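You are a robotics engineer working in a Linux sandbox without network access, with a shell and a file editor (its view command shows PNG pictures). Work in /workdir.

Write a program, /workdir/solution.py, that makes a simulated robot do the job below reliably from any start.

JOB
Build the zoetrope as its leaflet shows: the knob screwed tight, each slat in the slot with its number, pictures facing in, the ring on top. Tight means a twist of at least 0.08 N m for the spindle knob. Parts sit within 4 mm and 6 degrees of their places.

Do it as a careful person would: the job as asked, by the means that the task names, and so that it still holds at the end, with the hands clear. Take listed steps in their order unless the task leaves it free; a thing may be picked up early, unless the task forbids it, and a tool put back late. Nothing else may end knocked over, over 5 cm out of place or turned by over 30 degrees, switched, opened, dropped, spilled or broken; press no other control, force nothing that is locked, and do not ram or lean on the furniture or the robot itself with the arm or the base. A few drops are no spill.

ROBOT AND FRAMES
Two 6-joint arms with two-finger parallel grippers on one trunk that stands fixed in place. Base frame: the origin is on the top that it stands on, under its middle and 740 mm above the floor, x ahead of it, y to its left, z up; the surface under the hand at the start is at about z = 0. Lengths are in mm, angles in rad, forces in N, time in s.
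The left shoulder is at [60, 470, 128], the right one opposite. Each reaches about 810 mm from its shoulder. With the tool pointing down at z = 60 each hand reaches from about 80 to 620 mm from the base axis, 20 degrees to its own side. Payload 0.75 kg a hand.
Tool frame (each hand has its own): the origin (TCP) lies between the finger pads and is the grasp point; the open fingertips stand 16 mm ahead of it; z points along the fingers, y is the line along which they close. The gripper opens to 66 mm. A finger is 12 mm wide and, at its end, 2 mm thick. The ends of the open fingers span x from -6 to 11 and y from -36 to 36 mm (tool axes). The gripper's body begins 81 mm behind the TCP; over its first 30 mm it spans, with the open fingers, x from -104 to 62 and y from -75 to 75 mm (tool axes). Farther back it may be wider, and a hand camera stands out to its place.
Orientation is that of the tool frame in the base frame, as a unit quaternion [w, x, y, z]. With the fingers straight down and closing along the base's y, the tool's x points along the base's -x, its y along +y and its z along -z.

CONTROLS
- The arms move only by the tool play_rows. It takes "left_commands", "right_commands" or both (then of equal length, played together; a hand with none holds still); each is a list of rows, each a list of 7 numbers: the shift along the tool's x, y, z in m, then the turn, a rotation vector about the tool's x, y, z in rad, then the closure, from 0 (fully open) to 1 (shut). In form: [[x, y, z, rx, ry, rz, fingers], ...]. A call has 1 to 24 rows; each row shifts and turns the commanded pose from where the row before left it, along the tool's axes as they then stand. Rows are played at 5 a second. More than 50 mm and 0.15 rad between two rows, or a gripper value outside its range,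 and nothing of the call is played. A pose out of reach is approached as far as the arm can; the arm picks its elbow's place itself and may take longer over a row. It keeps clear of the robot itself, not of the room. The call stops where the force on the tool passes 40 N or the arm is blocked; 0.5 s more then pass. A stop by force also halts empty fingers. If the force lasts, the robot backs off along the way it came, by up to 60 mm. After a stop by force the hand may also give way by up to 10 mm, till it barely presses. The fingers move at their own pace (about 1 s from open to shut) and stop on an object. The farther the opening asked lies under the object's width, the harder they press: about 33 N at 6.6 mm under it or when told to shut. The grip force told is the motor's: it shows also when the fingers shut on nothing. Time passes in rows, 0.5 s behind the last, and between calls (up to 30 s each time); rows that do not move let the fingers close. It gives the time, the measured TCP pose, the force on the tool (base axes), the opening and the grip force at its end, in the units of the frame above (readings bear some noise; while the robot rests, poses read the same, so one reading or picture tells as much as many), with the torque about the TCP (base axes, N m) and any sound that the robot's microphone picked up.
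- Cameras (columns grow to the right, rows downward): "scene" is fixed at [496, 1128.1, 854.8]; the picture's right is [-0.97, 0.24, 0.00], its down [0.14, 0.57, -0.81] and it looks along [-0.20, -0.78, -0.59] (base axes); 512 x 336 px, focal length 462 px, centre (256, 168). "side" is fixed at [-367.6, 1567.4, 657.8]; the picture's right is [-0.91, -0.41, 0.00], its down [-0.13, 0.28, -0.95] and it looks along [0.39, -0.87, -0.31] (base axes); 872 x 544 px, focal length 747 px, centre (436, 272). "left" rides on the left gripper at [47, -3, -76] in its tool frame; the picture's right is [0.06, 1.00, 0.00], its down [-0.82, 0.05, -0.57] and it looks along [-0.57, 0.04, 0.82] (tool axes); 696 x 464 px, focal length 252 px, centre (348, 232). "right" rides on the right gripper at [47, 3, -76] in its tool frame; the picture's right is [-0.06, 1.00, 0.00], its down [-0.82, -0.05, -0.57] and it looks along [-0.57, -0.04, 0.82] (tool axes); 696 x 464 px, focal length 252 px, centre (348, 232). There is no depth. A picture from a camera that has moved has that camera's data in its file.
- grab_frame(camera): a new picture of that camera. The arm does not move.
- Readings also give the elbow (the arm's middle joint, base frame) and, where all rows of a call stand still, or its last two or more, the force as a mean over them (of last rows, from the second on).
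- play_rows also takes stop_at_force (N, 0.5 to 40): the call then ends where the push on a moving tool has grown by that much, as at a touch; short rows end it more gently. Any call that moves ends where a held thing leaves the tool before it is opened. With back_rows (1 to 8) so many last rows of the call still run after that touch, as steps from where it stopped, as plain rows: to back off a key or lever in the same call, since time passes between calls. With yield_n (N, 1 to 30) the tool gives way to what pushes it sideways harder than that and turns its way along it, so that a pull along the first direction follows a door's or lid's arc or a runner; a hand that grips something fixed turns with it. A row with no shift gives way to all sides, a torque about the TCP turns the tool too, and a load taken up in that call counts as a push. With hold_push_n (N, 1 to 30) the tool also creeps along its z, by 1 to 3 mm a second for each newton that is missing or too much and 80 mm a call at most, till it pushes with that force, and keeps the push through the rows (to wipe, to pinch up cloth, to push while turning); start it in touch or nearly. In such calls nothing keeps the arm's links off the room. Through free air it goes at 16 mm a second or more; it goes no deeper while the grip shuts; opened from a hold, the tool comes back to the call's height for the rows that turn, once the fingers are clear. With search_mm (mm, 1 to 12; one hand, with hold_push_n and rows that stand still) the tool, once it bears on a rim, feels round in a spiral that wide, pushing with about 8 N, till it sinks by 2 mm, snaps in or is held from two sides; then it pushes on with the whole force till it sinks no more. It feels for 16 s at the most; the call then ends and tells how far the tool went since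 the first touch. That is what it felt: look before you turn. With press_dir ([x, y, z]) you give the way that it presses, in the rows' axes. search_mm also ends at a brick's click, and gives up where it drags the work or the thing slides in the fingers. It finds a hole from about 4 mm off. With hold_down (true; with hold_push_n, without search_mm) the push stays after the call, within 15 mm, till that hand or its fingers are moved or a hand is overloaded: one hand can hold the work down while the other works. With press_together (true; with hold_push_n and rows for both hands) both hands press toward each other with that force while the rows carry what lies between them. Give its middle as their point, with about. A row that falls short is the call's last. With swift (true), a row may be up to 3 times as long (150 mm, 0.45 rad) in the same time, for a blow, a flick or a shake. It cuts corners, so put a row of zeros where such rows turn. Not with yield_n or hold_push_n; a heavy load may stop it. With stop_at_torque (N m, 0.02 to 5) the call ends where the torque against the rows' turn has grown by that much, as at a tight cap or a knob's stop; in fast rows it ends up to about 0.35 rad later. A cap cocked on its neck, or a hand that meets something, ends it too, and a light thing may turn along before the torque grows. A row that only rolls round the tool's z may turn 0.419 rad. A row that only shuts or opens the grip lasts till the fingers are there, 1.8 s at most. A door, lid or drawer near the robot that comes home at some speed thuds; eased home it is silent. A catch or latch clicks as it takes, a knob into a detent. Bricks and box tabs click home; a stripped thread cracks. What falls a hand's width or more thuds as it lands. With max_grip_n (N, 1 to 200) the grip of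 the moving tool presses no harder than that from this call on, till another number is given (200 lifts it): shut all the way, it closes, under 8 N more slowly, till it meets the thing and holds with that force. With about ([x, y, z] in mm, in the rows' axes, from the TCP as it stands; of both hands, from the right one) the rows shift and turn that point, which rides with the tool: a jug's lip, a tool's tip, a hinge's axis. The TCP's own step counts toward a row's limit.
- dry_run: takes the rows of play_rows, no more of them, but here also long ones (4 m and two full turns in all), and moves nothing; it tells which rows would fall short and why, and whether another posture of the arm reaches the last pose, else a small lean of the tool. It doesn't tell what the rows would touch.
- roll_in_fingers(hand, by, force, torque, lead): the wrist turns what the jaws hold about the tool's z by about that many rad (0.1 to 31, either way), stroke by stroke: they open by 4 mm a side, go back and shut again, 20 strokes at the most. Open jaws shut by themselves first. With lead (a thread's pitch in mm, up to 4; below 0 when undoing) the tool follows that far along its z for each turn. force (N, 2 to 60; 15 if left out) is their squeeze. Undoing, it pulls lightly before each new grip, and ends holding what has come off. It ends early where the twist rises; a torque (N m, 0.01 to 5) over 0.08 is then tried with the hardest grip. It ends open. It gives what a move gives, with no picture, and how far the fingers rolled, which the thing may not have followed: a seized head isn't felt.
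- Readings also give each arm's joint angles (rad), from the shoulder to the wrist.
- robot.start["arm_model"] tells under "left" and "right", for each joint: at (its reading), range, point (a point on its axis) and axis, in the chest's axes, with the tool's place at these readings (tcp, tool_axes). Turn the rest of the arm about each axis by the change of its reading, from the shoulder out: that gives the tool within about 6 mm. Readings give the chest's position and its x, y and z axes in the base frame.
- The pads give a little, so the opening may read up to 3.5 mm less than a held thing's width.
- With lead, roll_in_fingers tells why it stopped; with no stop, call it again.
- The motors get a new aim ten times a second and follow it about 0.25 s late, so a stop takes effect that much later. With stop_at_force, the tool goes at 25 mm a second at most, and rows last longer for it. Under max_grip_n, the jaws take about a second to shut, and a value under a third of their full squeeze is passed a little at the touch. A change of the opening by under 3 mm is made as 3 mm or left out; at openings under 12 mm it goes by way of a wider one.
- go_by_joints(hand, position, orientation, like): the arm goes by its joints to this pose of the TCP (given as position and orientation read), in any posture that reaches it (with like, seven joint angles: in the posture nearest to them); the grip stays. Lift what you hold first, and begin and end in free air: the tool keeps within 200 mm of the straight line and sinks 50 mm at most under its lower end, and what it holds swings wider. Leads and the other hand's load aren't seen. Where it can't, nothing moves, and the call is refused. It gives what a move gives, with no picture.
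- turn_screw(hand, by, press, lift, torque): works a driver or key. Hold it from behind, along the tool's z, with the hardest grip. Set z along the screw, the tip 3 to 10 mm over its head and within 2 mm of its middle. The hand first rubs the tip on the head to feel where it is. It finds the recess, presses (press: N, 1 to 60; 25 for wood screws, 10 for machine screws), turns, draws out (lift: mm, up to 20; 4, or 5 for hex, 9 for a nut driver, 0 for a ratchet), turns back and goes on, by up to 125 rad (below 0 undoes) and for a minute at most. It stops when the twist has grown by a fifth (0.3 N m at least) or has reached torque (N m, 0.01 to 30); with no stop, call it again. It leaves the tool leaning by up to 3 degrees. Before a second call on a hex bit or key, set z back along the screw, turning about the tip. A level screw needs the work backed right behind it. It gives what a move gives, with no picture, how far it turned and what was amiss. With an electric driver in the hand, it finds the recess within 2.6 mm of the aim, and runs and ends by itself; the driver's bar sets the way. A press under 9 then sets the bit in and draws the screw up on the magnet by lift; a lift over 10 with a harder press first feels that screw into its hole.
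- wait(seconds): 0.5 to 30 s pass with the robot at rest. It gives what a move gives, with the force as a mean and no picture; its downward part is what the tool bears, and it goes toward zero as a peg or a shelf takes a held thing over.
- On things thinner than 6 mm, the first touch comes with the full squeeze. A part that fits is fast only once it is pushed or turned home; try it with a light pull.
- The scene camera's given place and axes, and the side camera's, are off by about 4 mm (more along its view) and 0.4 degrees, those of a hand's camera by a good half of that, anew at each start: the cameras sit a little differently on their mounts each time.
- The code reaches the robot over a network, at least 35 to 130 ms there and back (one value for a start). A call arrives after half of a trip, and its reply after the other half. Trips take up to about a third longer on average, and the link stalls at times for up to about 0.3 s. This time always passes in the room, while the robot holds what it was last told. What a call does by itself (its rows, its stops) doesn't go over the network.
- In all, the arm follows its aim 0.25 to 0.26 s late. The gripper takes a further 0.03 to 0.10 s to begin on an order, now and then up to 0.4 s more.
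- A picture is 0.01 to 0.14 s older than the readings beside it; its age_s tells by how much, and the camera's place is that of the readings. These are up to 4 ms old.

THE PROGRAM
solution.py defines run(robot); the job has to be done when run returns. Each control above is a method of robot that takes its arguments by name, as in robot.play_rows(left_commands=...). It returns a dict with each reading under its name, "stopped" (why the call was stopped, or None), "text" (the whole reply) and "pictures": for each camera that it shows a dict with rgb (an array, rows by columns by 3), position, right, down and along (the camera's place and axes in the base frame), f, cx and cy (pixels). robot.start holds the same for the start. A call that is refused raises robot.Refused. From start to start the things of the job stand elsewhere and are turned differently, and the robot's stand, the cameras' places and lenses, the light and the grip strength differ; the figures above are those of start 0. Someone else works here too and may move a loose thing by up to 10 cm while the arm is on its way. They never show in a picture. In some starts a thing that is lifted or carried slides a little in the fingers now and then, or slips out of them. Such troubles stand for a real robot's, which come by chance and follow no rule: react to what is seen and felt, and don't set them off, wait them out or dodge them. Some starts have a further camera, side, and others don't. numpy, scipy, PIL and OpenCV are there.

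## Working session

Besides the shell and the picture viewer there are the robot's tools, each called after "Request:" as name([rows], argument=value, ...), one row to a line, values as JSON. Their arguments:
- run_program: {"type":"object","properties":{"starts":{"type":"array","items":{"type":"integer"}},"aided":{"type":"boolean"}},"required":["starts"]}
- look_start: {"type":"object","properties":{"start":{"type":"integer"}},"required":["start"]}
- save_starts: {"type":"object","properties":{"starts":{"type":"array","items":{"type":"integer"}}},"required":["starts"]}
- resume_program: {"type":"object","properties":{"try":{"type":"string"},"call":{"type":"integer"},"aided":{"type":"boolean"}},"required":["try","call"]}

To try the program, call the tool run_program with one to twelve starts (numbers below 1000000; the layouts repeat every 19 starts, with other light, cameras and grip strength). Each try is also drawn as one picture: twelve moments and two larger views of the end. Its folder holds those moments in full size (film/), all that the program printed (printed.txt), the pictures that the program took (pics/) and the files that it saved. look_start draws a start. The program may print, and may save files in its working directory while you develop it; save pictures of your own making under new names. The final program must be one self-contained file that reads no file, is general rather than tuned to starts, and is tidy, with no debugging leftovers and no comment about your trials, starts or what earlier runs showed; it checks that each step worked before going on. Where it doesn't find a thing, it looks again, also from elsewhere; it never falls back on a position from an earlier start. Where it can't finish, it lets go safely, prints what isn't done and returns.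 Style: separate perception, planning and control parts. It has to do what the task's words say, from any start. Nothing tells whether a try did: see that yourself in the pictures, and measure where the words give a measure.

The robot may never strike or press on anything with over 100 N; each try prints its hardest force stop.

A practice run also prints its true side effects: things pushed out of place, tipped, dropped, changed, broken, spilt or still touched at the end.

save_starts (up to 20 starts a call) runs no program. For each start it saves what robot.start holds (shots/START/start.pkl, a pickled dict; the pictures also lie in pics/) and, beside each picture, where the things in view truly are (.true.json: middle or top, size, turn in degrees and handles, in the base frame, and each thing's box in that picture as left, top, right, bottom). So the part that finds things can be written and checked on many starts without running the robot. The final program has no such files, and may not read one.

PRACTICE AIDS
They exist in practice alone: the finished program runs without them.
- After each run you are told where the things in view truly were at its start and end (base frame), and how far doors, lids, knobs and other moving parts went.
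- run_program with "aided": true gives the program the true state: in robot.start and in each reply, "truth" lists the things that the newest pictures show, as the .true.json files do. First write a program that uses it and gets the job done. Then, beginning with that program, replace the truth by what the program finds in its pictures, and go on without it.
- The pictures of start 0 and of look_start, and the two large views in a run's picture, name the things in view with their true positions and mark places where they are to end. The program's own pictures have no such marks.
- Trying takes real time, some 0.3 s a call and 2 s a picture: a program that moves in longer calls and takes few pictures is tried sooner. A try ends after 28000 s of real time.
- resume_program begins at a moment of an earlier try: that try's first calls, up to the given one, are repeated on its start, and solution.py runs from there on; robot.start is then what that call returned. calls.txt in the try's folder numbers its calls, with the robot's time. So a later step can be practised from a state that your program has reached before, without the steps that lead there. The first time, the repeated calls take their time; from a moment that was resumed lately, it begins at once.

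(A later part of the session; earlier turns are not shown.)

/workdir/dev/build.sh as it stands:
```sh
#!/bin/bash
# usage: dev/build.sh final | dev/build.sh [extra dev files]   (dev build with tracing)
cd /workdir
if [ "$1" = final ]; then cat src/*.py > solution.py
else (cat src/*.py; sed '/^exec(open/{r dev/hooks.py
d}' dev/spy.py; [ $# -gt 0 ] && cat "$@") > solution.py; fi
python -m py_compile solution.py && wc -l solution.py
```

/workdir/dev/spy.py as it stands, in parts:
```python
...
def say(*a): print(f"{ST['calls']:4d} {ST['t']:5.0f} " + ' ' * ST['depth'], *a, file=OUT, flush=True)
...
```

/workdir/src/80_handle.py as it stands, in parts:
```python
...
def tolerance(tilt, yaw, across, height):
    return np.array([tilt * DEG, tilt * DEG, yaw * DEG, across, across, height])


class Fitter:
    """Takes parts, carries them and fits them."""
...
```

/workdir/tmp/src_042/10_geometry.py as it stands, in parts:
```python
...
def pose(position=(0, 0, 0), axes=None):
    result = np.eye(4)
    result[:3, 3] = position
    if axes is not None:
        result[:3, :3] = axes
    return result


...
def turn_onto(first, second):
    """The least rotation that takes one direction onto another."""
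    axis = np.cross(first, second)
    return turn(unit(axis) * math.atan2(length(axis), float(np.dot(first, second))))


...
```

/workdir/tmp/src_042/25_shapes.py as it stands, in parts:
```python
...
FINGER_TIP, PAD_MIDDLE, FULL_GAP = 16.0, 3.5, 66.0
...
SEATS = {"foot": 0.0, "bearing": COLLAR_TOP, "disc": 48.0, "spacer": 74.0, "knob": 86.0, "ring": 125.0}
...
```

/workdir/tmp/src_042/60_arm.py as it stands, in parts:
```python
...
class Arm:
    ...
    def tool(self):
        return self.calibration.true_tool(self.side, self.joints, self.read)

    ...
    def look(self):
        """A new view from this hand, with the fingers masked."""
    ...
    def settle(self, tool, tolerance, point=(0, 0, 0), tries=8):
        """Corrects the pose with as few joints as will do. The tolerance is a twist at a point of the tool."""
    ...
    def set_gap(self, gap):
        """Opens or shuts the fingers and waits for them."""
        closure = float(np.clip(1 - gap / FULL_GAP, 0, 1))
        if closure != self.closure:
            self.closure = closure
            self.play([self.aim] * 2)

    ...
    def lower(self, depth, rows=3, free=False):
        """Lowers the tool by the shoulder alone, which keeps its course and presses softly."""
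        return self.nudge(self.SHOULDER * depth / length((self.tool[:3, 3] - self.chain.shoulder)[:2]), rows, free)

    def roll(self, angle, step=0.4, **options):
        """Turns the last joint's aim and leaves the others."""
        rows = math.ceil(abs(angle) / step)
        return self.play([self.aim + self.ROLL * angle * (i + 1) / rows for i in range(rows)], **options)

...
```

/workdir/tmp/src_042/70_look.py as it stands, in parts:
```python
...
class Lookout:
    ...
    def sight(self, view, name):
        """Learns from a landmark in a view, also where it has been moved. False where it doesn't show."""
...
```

```bash
cd /workdir && cat src/30_find.py
```

```text
# ======================================================================================
# Perception: finding the parts in a picture
# ======================================================================================

def slot_marks(view, height):
    """Dark dashes of a slot's size: their middles, their crosswise directions and their pixels."""
    grey = cv2.GaussianBlur(view.rgb.mean(2), (0, 0), 0.7)
    ground = cv2.morphologyEx(grey, cv2.MORPH_CLOSE, np.ones((17, 17), np.uint8))
    marks = []
    for darkness in (0.5, 0.62, 0.75):
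        for pixels in blobs((grey < darkness * ground) & (ground > 70) & (view.hidden == 0), 12, 2500):
            flat = view.at_height(pixels, height)[:, :2]
            variances, directions = np.linalg.eigh(np.cov(flat.T))
            width, span = np.sqrt(12 * np.abs(variances))
            if 22 < span < 40 and width < 8 and all(length(flat.mean(0) - mark[0]) > 6 for mark in marks):
                marks.append((flat.mean(0), directions[:, 0], pixels.mean(0)))
    return marks


def spot_disc(view, height):
    """A rough pose of the disc, up to a twelfth of a turn, with its slots' middles and their pixels."""
    marks = slot_marks(view, height + RIM_TOP)
    if len(marks) < 5:
        return None
    votes = np.array([middle + sign * SLOT_RADIUS * across for middle, across, _ in marks for sign in (1, -1)])
    near = np.linalg.norm(votes[:, None] - votes[None], axis=2) < 18
    agreed = np.nonzero(near[near.sum(1).argmax()])[0]
    if len(agreed) < 5:
        return None
    centre = votes[agreed].mean(0)
    angles = np.array([heading(marks[vote // 2][0] - centre) for vote in agreed])
    yaw = np.angle(np.exp(12j * angles).mean()) / 12
    points = np.array([slot_frame(-round((angle - yaw) / (30 * DEG)))[:3, 3] for angle in angles])
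    return pose((*centre, height), turn(yaw * Z)), points, np.array([marks[vote // 2][2] for vote in agreed])


def tint_at(view, tint, points):
    """The tint at some points, and whether they are in sight."""
    pixels = view.project(points)
    seen = view.shows(pixels, 1)
    spots = np.round(pixels * seen[..., None]).astype(int)
    return view.tint(tint)[spots[..., 1], spots[..., 0]] * seen, seen


def mean_tint(views, tint, points, frames, unseen):
    """For each of a thing's possible frames, the mean tint at its points; near unseen where few are in sight."""
    world = (np.asarray(points) @ frames[:, :3, :3].swapaxes(1, 2) + frames[:, None, :3, 3]).astype(np.float32)
    values, seen = (np.sum(part, (0, 2)) for part in zip(*(tint_at(view, tint, world) for view in views)))
    doubt = 0.25 * len(points)
    return (values + doubt * unseen) / (seen + doubt)


def frames_round(frame, xs, ys, yaws=(0.0,)):
    """A grid of frames, shifted and turned level from one."""
    shifts = np.array([(x, y, 0) for x in xs for y in ys])
    frames = np.array([np.tile(pose(frame[:3, 3], turn(yaw * Z) @ frame[:3, :3]), (len(shifts), 1, 1)) for yaw in yaws])
    frames[..., :3, 3] += shifts
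    return frames.reshape(-1, 4, 4)


def scan(views, tint, borders, frames, step, yaw_step=0.0):
    """The frame, refined between the given ones, at which a tint best fills a thing and stops at its borders.

    Each border is a pair: points just inside the thing and points just outside.
    """
    for scale in (0.4, 0.15, 0):
        scores = np.mean([mean_tint(views, tint, inside, frames, 0.0) - mean_tint(views, tint, outside, frames, 0.5)
                          for inside, outside in borders], 0)
        best, steps = frames[scores.argmax()], scale * np.arange(-3, 4)
        frames = frames_round(best, step * steps, step * steps, np.unique(yaw_step * steps))
    return best, float(scores.max())


def table_grid(height, step):
    return frames_round(pose(height * Z), np.arange(0, 720, step), np.arange(-620, 620, step))


def level_grid(cell):
    """Points all over the table, as an image."""
    return np.stack(np.meshgrid(np.arange(-60, 820, cell), np.arange(-660, 660, cell), 0, indexing="ij"), -1)[:, :, 0]


def spot_foot(views):
    inside = np.r_[rim(12) * 50, rim(6) * 30] + FOOT_RIM * Z
    frame, score = scan(views, "green", [(inside, rim(16) * 78)], table_grid(0, 14), 14)
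    return frame if score > 0.3 else None


def spot_ring(views, frames):
    """The ring's rough frame, near one of these, or None."""
    inside, outside = rim(24) * 69 + RING_HEIGHT * Z, np.r_[rim(12) * 98, rim(8) * 42] + RING_HEIGHT / 2 * Z
    frame, score = scan(views, "red", [(inside, outside)], frames, 10)
    return frame if score > 0.45 else None


def spot_cloths(view, cell=4.0):
    """The middles of round patches full of folds, in a view in which all known things are hidden."""
    light = np.log(cv2.GaussianBlur(view.rgb, (0, 0), 1.2) + 20)
    edges = (np.hypot(cv2.Sobel(light, -1, 1, 0), cv2.Sobel(light, -1, 0, 1)).max(2) > 0.17) & (view.hidden == 0)
    ground = level_grid(cell) + CLOTH_HEIGHT / 2 * Z
    pixels = view.project(ground)
    folds = view.sample(pixels, edges.astype(np.float32)) > 0.5
    folds = (folds & view.shows(pixels) & (np.linalg.norm(ground - view.eye, axis=2) < 550)).astype(np.uint8)
    for operation, size in ((cv2.MORPH_CLOSE, 5), (cv2.MORPH_OPEN, 15)):
        folds = cv2.morphologyEx(folds, operation, cv2.getStructuringElement(cv2.MORPH_ELLIPSE, (size, size)))
    for cells in blobs(folds, 100):
        narrow, wide = 2 * cell * np.sqrt(np.linalg.eigvalsh(np.cov(cells.T)))
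        if narrow > 0.6 * CLOTH_RADIUS and wide < 1.7 * CLOTH_RADIUS:
            yield ground[cells[:, 1], cells[:, 0]].mean(0) * (1, 1, 0)


def spot_board(views, sign):
    """The frame of the board to the left (sign 1) or right, at the middle of its row of slats."""
    def near_edge(insets):
        return box(BOARD_NEAR + insets, np.linspace(-150, 150, 10), [BOARD_TOP])

    def sides(insets):
        return box(np.linspace(-240, 0, 8), np.r_[BOARD_HALF - insets, insets - BOARD_HALF], [BOARD_TOP])

    borders = [(points(np.array([5, 14])), points(np.array([-5, -14]))) for points in (near_edge, sides)]
    frames = frames_round(pose(), np.arange(300, 620, 10), sign * np.arange(120, 480, 10), np.arange(-16, 17, 4) * DEG)
    frame, score = scan(views, "wood", borders, frames, 10, 4 * DEG)
    return frame if score > 0.35 else None


def leaflet_points(across, up):
    """Points of the leaflet's front, in a frame at the middle of its lower edge; up runs from 0 to 1."""
    return np.array([(rise * LEAFLET_LEAN, y, rise * LEAFLET_HEIGHT) for y in across for rise in up])


def spot_leaflet(views):
    def border(inset):
        half = LEAFLET_HALF - inset
        return np.r_[leaflet_points(np.linspace(-190, 190, 12), [inset / LEAFLET_HEIGHT]),
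                     leaflet_points((-half, half), np.linspace(0.05, 0.9, 7))]

    frames = frames_round(pose(), np.arange(380, 700, 10), np.arange(-200, 200, 10), np.arange(-12, 13, 4) * DEG)
    frame, score = scan(views, "white", [(border(9), border(-9))], frames, 10, 4 * DEG)
    return frame if score > 0.1 else None


def roundness(image, radii):
    """For each point of a colour image, how well its edges run round that point at all these radii (in pixels)."""
    slopes = cv2.Sobel(image, -1, 1, 0) + 1j * cv2.Sobel(image, -1, 0, 1)
    field = (slopes ** 2).sum(2) / ((np.abs(slopes) ** 2).sum(2) + 40 ** 2)
    steps, scores = np.arange(-int(max(radii)) - 1, int(max(radii)) + 2), []
    offsets = steps + 1j * steps[:, None]
    for radius in radii:
        band = np.maximum(0, 1 - np.abs(np.abs(offsets) - radius))
        kernel = band / band.sum() * np.exp(2j * np.angle(offsets))
        scores.append(cv2.filter2D(field.real, -1, kernel.real) + cv2.filter2D(field.imag, -1, kernel.imag))
    return np.maximum(np.min(scores, 0), 0)


def spot_tubes(views, tube, floor, cell=1.5):
    """Places where a lone patch of a small part's colour and size shows, or its round top; the likeliest first."""
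    ground = level_grid(cell)
    ground[..., 2] = floor(ground) + tube.height
    size, totals, weights = round(1.5 * tube.radius / cell) | 1, 0, 0.3
    aside = np.round(rim(10)[:, :2] * (2 * tube.radius + 10) / cell).astype(int)
    for view in views:
        tint, seen = (image.astype(np.float32) for image in tint_at(view, tube.tint, ground))
        seen = cv2.blur(seen, (size, size))
        inner = cv2.blur(tint, (size, size)) / np.maximum(seen, 0.6)
        round_it = [np.roll(inner, step, (0, 1)) for step in aside]
        score = np.maximum(inner - np.sort(round_it, 0)[-2], 0)
        if tube.bore:
            circles = roundness(view.sample(view.project(ground)), (tube.radius / cell, tube.bore / cell))
            score += 2 * np.maximum(circles - 0.25, 0) * np.minimum(1, inner / 0.1) * (seen > 0.9)
        weight = seen * np.minimum(1, (300 / np.linalg.norm(ground - view.eye, axis=2)) ** 3)
        totals += weight * cv2.GaussianBlur(cv2.dilate(score.astype(np.float32), np.ones((5, 5))), (0, 0), 1)
        weights += weight
    scores, places = totals / weights, []
    while scores.max() > 0.08 and len(places) < 8:
        best = np.unravel_index(scores.argmax(), scores.shape)
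        places.append((ground[best] - tube.height * Z, float(scores[best])))
        scores[np.linalg.norm(ground - ground[best], axis=2) < 22] = 0
    return places


def slat_tips(view, frame):
    """The corners that end the edge-on picture of a slat in the hand, and their pixels."""
    near = np.sign(carry(inverse(frame), view.eye)[1]) * SLAT_WIDTH / 2
    corners = np.array([(0, near, 0), (0, -near, SLAT_HEIGHT)])
    expected, found = view.project(carry(frame, corners)), []
    along, across = np.meshgrid(np.arange(-26, 26.1, 0.5), np.arange(-12, 12.1, 0.5))
    for corner, pixel, way in zip(corners, expected, unit(expected - expected[::-1])):
        pixels = pixel + along[..., None] * way + across[..., None] * (-way[1], way[0])
        light = cv2.blur(np.log(np.maximum(view.sample(pixels).mean(2), 0) + 20), (5, 5))
        step = np.roll(light, -4, 1) - np.roll(light, 4, 1)
        aside = round(SLAT_THICKNESS * view.focal / length(carry(frame, corner) - view.eye) + 4)
        score = np.minimum(np.roll(step, 2, 0), np.roll(step, -2, 0))
        score -= np.maximum(0, np.maximum(np.roll(step, aside, 0), np.roll(step, -aside, 0)))
        score *= (np.abs(along) < 23) * np.exp(-(along / 25) ** 2 - (across / 3.5) ** 2)
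        if score.max() > 0.05:
            peak = np.maximum(score - 0.7 * score.max(), 0) * (np.abs(along - along.flat[score.argmax()]) < 3)
            found.append(np.r_[corner, np.tensordot(peak, pixels) / peak.sum()])
    return np.hsplit(np.reshape(found, (-1, 5)), [3])


def table_cast(view):
    """The factors that give the grey table its usual colour in this picture, or None where little of it shows."""
    ground = box(np.arange(0, 700, 12), np.arange(-500, 500, 12), [0])
    pixels = view.project(ground)
    pixels = np.round(pixels[view.shows(pixels) & (np.linalg.norm(ground - view.eye, axis=1) < 600)]).astype(int)
    seen = view.rgb[pixels[:, 1], pixels[:, 0]]
    grey = seen[(seen.min(1) > 0.72 * seen.max(1)) & (seen.max(1) > 60) & (seen.max(1) < 245)]
    return np.median((0.96, 1, 0.96) * grey[:, 1:2] / grey, 0) if len(grey) > 200 else None


def fit_fingers(view):
    """The fit of the open fingers in a view whose camera is given in the tool's frame."""
    guesses = [pose(shift) for shift in box(*[(-5, 0, 5)] * 3)]
    return best_fit([view], lambda eye: finger_outline(FULL_GAP), pose(), spread(0.3 * DEG, 2.5), guesses,
                    (8, 5, 3, 2, 1.5))


def fit_rack(view, board, reach):
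    """The fit of a board's row of slats, looked for up to so far behind and before where it is expected."""
    guesses = [guess for shift in np.arange(-reach, reach + 1, 12) for guess in jogged(board @ pose(shift * X), 6)]
    covariance = spread(np.array([0.3, 0.3, 1.5]) * DEG, (6 + reach, 6, 1.5))
    return best_fit([view], rack_outline, board, covariance, guesses, (6, 4, 3, 2, 1.5))


def jogged(frame, step):
    """A frame and its level neighbours."""
    return [shifted(frame, shift) for shift in np.r_[[0 * Z], rim(6) * step]]


def tipped(frame, angle):
    """A frame, and the same tipped every way."""
    return [twisted(frame, np.r_[way * angle, 0 * Z]) for way in np.r_[[0 * Z], rim(6)]]


def fit_ring(view, place):
    """How well the ring, lying near a place and perhaps aslant, explains the picture, and its frame."""
    fit = best_fit([view], ring_outline, pose(place), spread(4 * DEG, (6, 6, 5)), tipped(pose(place), 5 * DEG),
                   (8, 5, 3, 2, 1.5))
    return fit.share * min(1, fit.count / 100), fit.pose


def tube_colour(view, tube, frame):
    """How much more a small part's tint shows on its upper side than round it."""
    if tilt_of(frame) > 45 * DEG:
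        up = unit(Z - frame[:3, 2] * frame[2, 2])
        inside = carry(frame, Z * np.linspace(0.2, 0.8, 4)[:, None] * tube.height) + tube.radius * up
    else:
        inside = carry(frame, rim(12) * (tube.radius + tube.bore) / 2 + tube.height * Z)
    outside = carry(frame, tube.height / 2 * Z) + rim(16) * (tube.radius + 9)
    (inner, inner_seen), (outer, outer_seen) = tint_at(view, tube.tint, inside), tint_at(view, tube.tint, outside)
    return np.median(inner[inner_seen]) - np.median(outer[outer_seen]) if inner_seen.any() and outer_seen.any() else 0


def fit_tube(view, tube, place):
    """How well a small part that stands or lies near a place on the floor explains the picture, and its frame."""
    starts = [(pose(place), spread(0.7 * DEG, (5, 5, 0.4)), 4)]
    for yaw in np.arange(0, 180, 30) * DEG:
        frame = pose(place + tube.radius * Z, turn(yaw * Z) @ turn(math.pi / 2 * Y)) @ pose(-tube.height / 2 * Z)
        starts.append((frame, spread(np.array([0.7, 0.7, 15]) * DEG, (5, 5, 0.4)), 5))
    shape = functools.partial(tube_outline, tube=tube)
    fits = [best_fit([view], shape, start, covariance, jogged(start, step), (5, 3, 2, 1.5))
            for start, covariance, step in starts]
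    return max(((fit.share * min(1, fit.count / 20) * min(1, tube_colour(view, tube, fit.pose) / 0.12), fit.pose)
                for fit in fits), key=lambda option: option[0])
```

```bash
cd /workdir; for d in runs/044_* runs/042_*; do sed -n '/tighten_knob/,/check_seat knob/p' $d/out.txt | grep "roll" | awk '{ if ($5>4) n++; if ($5==0.04) s=s" "$NF; else if ($5>4) {last=$NF; ok=$8}} END {print n, "strokes; last", ok, last, "steps", s}'; done
```

```text
7 strokes; last False -0.20 steps  0.19 0.34
7 strokes; last False -0.16 steps  0.11 0.17 0.17 0.18 0.22
7 strokes; last False -0.15 steps  0.17 0.20 0.16 0.31
7 strokes; last False -0.15 steps  0.12 0.24
7 strokes; last False -0.13 steps  0.13 0.11 0.09 0.15 0.15 0.25
7 strokes; last False -0.17 steps  0.10 0.17 0.25
7 strokes; last False -0.17 steps  0.07 0.10 0.13 0.15 0.15 0.17 0.22
7 strokes; last False -0.16 steps  0.14 0.17 0.24
7 strokes; last False -0.16 steps  0.10 0.15 0.25
7 strokes; last False -0.12 steps  0.16 0.20 0.16 0.19 0.47
7 strokes; last False -0.18 steps  0.01 0.03 0.09 0.06 0.19 0.22
7 strokes; last False -0.12 steps  0.18 0.14 0.22
7 strokes; last False -0.14 steps  0.10 0.28
7 strokes; last False -0.12 steps  0.20 0.13 0.45
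7 strokes; last False -0.13 steps  0.11 0.14 0.18 0.19 0.15 0.28
7 strokes; last False -0.20 steps  0.06 0.32
7 strokes; last False -0.15 steps  0.13 0.11 0.24
7 strokes; last False -0.16 steps  0.09 0.16 0.19 0.14 0.15 0.19 0.33
7 strokes; last False -0.10 steps  0.07 0.05 0.19 0.18 0.18 0.20 0.20 0.28
7 strokes; last False -0.18 steps  0.15 0.18 0.16 0.17 0.39
7 strokes; last False -0.13 steps  0.13 0.15 0.21
7 strokes; last False -0.18 steps  0.20 0.16 0.24
7 strokes; last False -0.13 steps  0.16 0.19 0.44
7 strokes; last False -0.20 steps  0.00 0.15 0.18 0.31
```

```bash
cd /workdir && grep "KEPT knob" runs/044_start{160,167,172}/out.txt runs/042_start{144,155}/out.txt; sed -n '/tighten_knob/,/check_seat knob/p' runs/044_start172/out.txt | tail -8 | cut -c1-150
cat > tmp/x_twist.py <<'E'
RESUME = '044_start172/k_knob'
_tk = Fitter.tighten_knob
def _tighten(self):
    _tk(self)
    arm = self.last_arm; height = SEATS["knob"] + FINGER_TIP + 2.5
    say('FREE AIR')
    for s in [0.04] * 8 + [-0.04] * 8: arm.roll(s)
    axes = turn_onto(arm.tool[:3, 2], -Z) @ arm.tool[:3, :3]
    self.lookout.sight(arm.look(), "disc")
    arm.settle(pose(self.scene.axis + height * Z, axes), tolerance(0.8, 6, 0.7, 1.5))
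    arm.set_gap(0); arm.lower(3, 1)
    say('UNDO', arm.gap)
    for s in [-0.02] * 30: arm.roll(s)
    say('REDO')
    for s in [0.02] * 34: arm.roll(s)
    raise KeyboardInterrupt
Fitter.tighten_knob = _tighten
_r2 = run
def run(robot):
    try: _r2(robot)
    except KeyboardInterrupt: pass
E
dev/build.sh tmp/x_twist.py
```

```text
runs/044_start160/out.txt: 174   280  KEPT knob
runs/044_start167/out.txt: 227   370  KEPT knob
runs/044_start172/out.txt: 180   256  KEPT knob
runs/042_start144/out.txt: 165   254  KEPT knob
runs/042_start155/out.txt: 205   310  KEPT knob
 254   379   roll R -5.10 -> True j5 -2.54 z 105.3 mz 0.03
 255   379   sight v57 disc -> True fit(0.99,279) d[ 0.  -0.   0.   0.   0.1  0. ] m0 est [232.8  -1.8  61.4] ^0.1>-157 true [236.0, 0.0, 61.0] ^0>113
 261   387   STOPPED stopped in row 11 (right hand): the torque grew by the amount asked; the commanded pose is now the measured one
 261   387   roll R 5.10 0.22 -> False j5 -0.50 z 104.9 mz -0.12
 262   388   roll R 0.04 -> True j5 -0.50 z 104.9 mz 0.18
 263   388   roll R 0.04 -> True j5 -0.47 z 104.9 mz 0.14
 264   389   roll R 0.04 -> True j5 -0.43 z 104.9 mz 0.22
 267   393  check_seat knob
2953 solution.py
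```

Request:
resume_program(try="044_start172", call=180, aided=true)

```text
start 172: the program ran to its end; ended at 464 s after 174 calls; force stops 1, the hardest at 40 N; side effects: zo knob is still touched; picture: runs/045_start172/film.png
truly, at the start (base frame, mm): zoetrope foot middle [325.0, 26.0, 47.0], turned -74.0 degrees; brass bearing middle [268.0, 428.0, 15.0], turned -29.0 degrees; slotted disc middle [274.0, 234.0, 22.0], turned -169.0 degrees; white spacer middle [459.0, 216.0, 15.0], turned 93.0 degrees; picture slat middle [483.0, -234.0, 52.0], turned -85.0 degrees; picture slat middle [494.0, 356.0, 52.0], turned -85.0 degrees; picture slat middle [497.0, -395.0, 52.0], turned -85.0 degrees; picture slat middle [507.0, 194.0, 52.0], turned -85.0 degrees; picture slat middle [485.0, 463.0, 52.0], turned -85.0 degrees; picture slat middle [479.0, -180.0, 52.0], turned -85.0 degrees; picture slat middle [498.0, 302.0, 52.0], turned -85.0 degrees; picture slat middle [492.0, -341.0, 52.0], turned -85.0 degrees; picture slat middle [489.0, 410.0, 52.0], turned -85.0 degrees; picture slat middle [474.0, -126.0, 52.0], turned -85.0 degrees; picture slat middle [488.0, -287.0, 52.0], turned -85.0 degrees; picture slat middle [502.0, 248.0, 52.0], turned -85.0 degrees
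truly, at the end (base frame, mm): zoetrope foot middle [222.0, -64.0, 47.0], turned -77.0 degrees; brass bearing middle [222.0, -64.0, 42.0], turned -107.0 degrees; slotted disc middle [222.0, -64.0, 61.0], turned 105.0 degrees; white spacer middle [222.0, -63.0, 80.0], turned 11.0 degrees; picture slat middle [488.0, -240.0, 52.0], turned -84.0 degrees; picture slat middle [494.0, 356.0, 52.0], turned -85.0 degrees; picture slat middle [504.0, -401.0, 52.0], turned -84.0 degrees; picture slat middle [506.0, 195.0, 52.0], turned -85.0 degrees; picture slat middle [485.0, 464.0, 52.0], turned -85.0 degrees; picture slat middle [482.0, -186.0, 52.0], turned -84.0 degrees; picture slat middle [498.0, 302.0, 52.0], turned -85.0 degrees; picture slat middle [499.0, -347.0, 52.0], turned -84.0 degrees; picture slat middle [489.0, 410.0, 52.0], turned -85.0 degrees; picture slat middle [475.0, -132.0, 52.0], turned -84.0 degrees; picture slat middle [494.0, -293.0, 52.0], turned -84.0 degrees; picture slat middle [502.0, 248.0, 52.0], turned -85.0 degrees
```

```bash
cd /workdir && sed -n '/tighten_knob/,$p' runs/045_start172/out.txt | grep -E "roll|FREE|UNDO|REDO|STOPP" | tail -92 | awk '{ if ($3=="roll") printf "%s:%s/%s  ", $5, $(NF-4), $NF; else print "\n"$0}'
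```

```text
-5.10:-2.54/-0.02  5.10:2.54/0.00  -5.10:-2.55/-0.02  
 262   389   STOPPED stopped in row 12 (right hand): the torque grew by the amount asked; the commanded pose is now the measured one
5.10:-0.26/-0.16  0.04:-0.26/0.15  0.04:-0.23/0.18  0.04:-0.21/0.46  
 268   395  FREE AIR
0.04:-0.13/0.01  0.04:-0.10/0.03  0.04:-0.06/0.02  0.04:-0.02/0.02  0.04:0.02/-0.03  0.04:0.06/0.02  0.04:0.10/-0.02  0.04:0.13/0.06  -0.04:0.11/-0.02  -0.04:0.07/-0.02  -0.04:0.02/-0.04  -0.04:-0.01/0.05  -0.04:-0.05/-0.02  -0.04:-0.09/0.02  -0.04:-0.13/-0.01  -0.04:-0.17/-0.02  
 289   412  UNDO 25.5
-0.02:-0.17/-0.18  -0.02:-0.19/-0.16  -0.02:-0.20/-0.19  -0.02:-0.23/-0.16  -0.02:-0.24/-0.21  -0.02:-0.26/-0.16  -0.02:-0.29/-0.20  -0.02:-0.30/-0.22  -0.02:-0.33/-0.14  -0.02:-0.35/-0.14  -0.02:-0.36/-0.16  -0.02:-0.39/-0.13  -0.02:-0.41/-0.11  -0.02:-0.43/-0.11  -0.02:-0.45/-0.14  -0.02:-0.47/-0.10  -0.02:-0.50/-0.06  -0.02:-0.51/-0.12  -0.02:-0.53/-0.08  -0.02:-0.55/-0.10  -0.02:-0.58/-0.07  -0.02:-0.60/-0.05  -0.02:-0.62/-0.03  -0.02:-0.64/-0.05  -0.02:-0.66/-0.05  -0.02:-0.68/-0.01  -0.02:-0.69/-0.09  -0.02:-0.72/0.01  -0.02:-0.74/0.01  -0.02:-0.76/-0.04  
 319   436  REDO
0.02:-0.76/0.01  0.02:-0.74/0.03  0.02:-0.72/-0.01  0.02:-0.70/0.03  0.02:-0.68/0.07  0.02:-0.65/0.05  0.02:-0.64/0.06  0.02:-0.62/0.07  0.02:-0.60/0.09  0.02:-0.57/0.09  0.02:-0.56/0.06  0.02:-0.54/0.10  0.02:-0.52/0.08  0.02:-0.50/0.12  0.02:-0.48/0.11  0.02:-0.46/0.13  0.02:-0.45/0.10  0.02:-0.43/0.10  0.02:-0.40/0.13  0.02:-0.38/0.14  0.02:-0.37/0.11  0.02:-0.35/0.13  0.02:-0.32/0.18  0.02:-0.31/0.18  0.02:-0.29/0.18  0.02:-0.26/0.16  0.02:-0.25/0.17  0.02:-0.22/0.11  0.02:-0.21/0.15  0.02:-0.20/0.33  0.02:-0.20/0.44  0.02:-0.19/0.62  0.02:-0.16/0.55  0.02:-0.15/0.54  
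 354   464  STOPPED stopped in row 5 (right hand): the force on the tool passed its limit at 40 N (the readings are from after the stop); the commanded pose is now the me
```

```bash
cd /workdir && ls && wc -l src/*.py && cat src/90_job.py
```

```text
__pycache__
dev
pics
runs
shots
solution.py
src
start0
tmp
   212 src/10_geometry.py
   212 src/20_edges.py
   170 src/25_shapes.py
   266 src/30_find.py
    58 src/35_read.py
   107 src/40_filter.py
    82 src/45_scene.py
   194 src/50_plan.py
   216 src/55_grips.py
   224 src/60_arm.py
   434 src/70_look.py
   485 src/80_handle.py
   114 src/90_job.py
  2774 total


# ======================================================================================
# The job
# ======================================================================================

class Job:
    """The leaflet's steps in their order, each tried again after a mishap."""

    ORDER = ("bearing", "disc", "spacer", "knob", *NUMBERS, "ring")
    TRIES = 4

    def __init__(self, robot):
        start = robot.start
        chest = pose(start["chest position"], np.array(start["chest axes"]).T)
        self.mishaps, self.done = (Trouble, robot.Refused, ValueError), []
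        self.calibration = Calibration({side: Chain(start["arm_model"][side], chest) for side in SIDES})
        self.arms = [Arm(robot, side, self.calibration) for side in SIDES]
        self.scene = Scene(self.calibration)
        self.planner = Planner(self.scene, self.arms)
        self.mover = Mover(self.planner)
        self.lookout = Lookout(self.calibration, self.scene, self.planner, self.mover)
        self.fitter = Fitter(self.calibration, self.scene, self.planner, self.mover, self.lookout)

    def prepare(self):
        self.lookout.survey()
        self.lookout.read_racks()
        self.lookout.find("ring")
        for name in TUBES:
            with contextlib.suppress(Trouble):
                self.lookout.find(name)
        for place in self.scene.cloths:
            if self.under(place, 1.6 * CLOTH_RADIUS):
                home = self.lookout.cloth_near(place)
                if home is not None and self.under(home, CLOTH_RADIUS):
                    self.uncover(home)
        for name in TUBES:
            if name not in self.scene.places:
                raise Trouble(f"the {name} is nowhere to be seen")

    def under(self, place, radius):
        """The small parts that lie this near a place, or are not found and so may."""
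        return [name for name in TUBES
                if name not in self.scene.places or length(self.scene.frame(name)[:3, 3] - place) < radius]

    def uncover(self, home):
        """Takes a cloth off, stands the small parts that lay under or beside it in the open, and lays it back."""
        self.fitter.take_cloth_off(home)
        for name in self.under(home, 2 * CLOTH_RADIUS):
            self.scene.hints.setdefault(name, [home])
            with contextlib.suppress(Trouble):
                self.lookout.find(name)
                self.attempt(lambda: self.fitter.put_aside(self.fitter.pick(name)))
        try:
            self.fitter.put_cloth_back(home)
        except Trouble as trouble:
            print(f"Not done: {trouble}.")

    def mount(self, name):
        """Puts a part on, unless an earlier try got that far; then secures it and checks it."""
        if name not in self.scene.mounted:
            if name in NUMBERS:
                self.fitter.insert_slat(name)
            elif name == "knob":
                self.fitter.start_knob()
            elif name == "ring":
                self.fitter.lay_ring()
            else:
                self.fitter.slip_on(name)
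        if name == "knob":
            self.fitter.tighten_knob()
        elif name == "ring":
            self.fitter.centre_ring()
        if name == "disc":
            self.fitter.check_disc()
        else:
            self.fitter.check_seat(name)

    def attempt(self, step, *arguments):
        for tries_left in reversed(range(self.TRIES)):
            try:
                return step(*arguments)
            except self.mishaps:
                for arm in self.arms:
                    with contextlib.suppress(*self.mishaps):
                        self.fitter.get_clear(arm)
                if not tries_left:
                    raise

    def build(self):
        for arm in self.arms:
            self.attempt(self.lookout.calibrate_mount, arm)
        self.attempt(self.prepare)
        for name in self.ORDER:
            self.attempt(self.mount, name)
            self.done.append(name)

    def withdraw(self):
        """Puts down what is still held and takes both hands clear."""
        for step, arm in itertools.product((self.fitter.put_back, self.mover.park), self.arms):
            with contextlib.suppress(*self.mishaps):
                self.attempt(step, arm)


def run(robot):
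    job = Job(robot)
    try:
        job.build()
        print("The zoetrope is built.")
    except job.mishaps as trouble:
        undone = [title(name) for name in job.ORDER if name not in job.done]
        print(f"Stopped: {trouble}. Not done: {', '.join(undone)}.")
    finally:
        job.withdraw()
```

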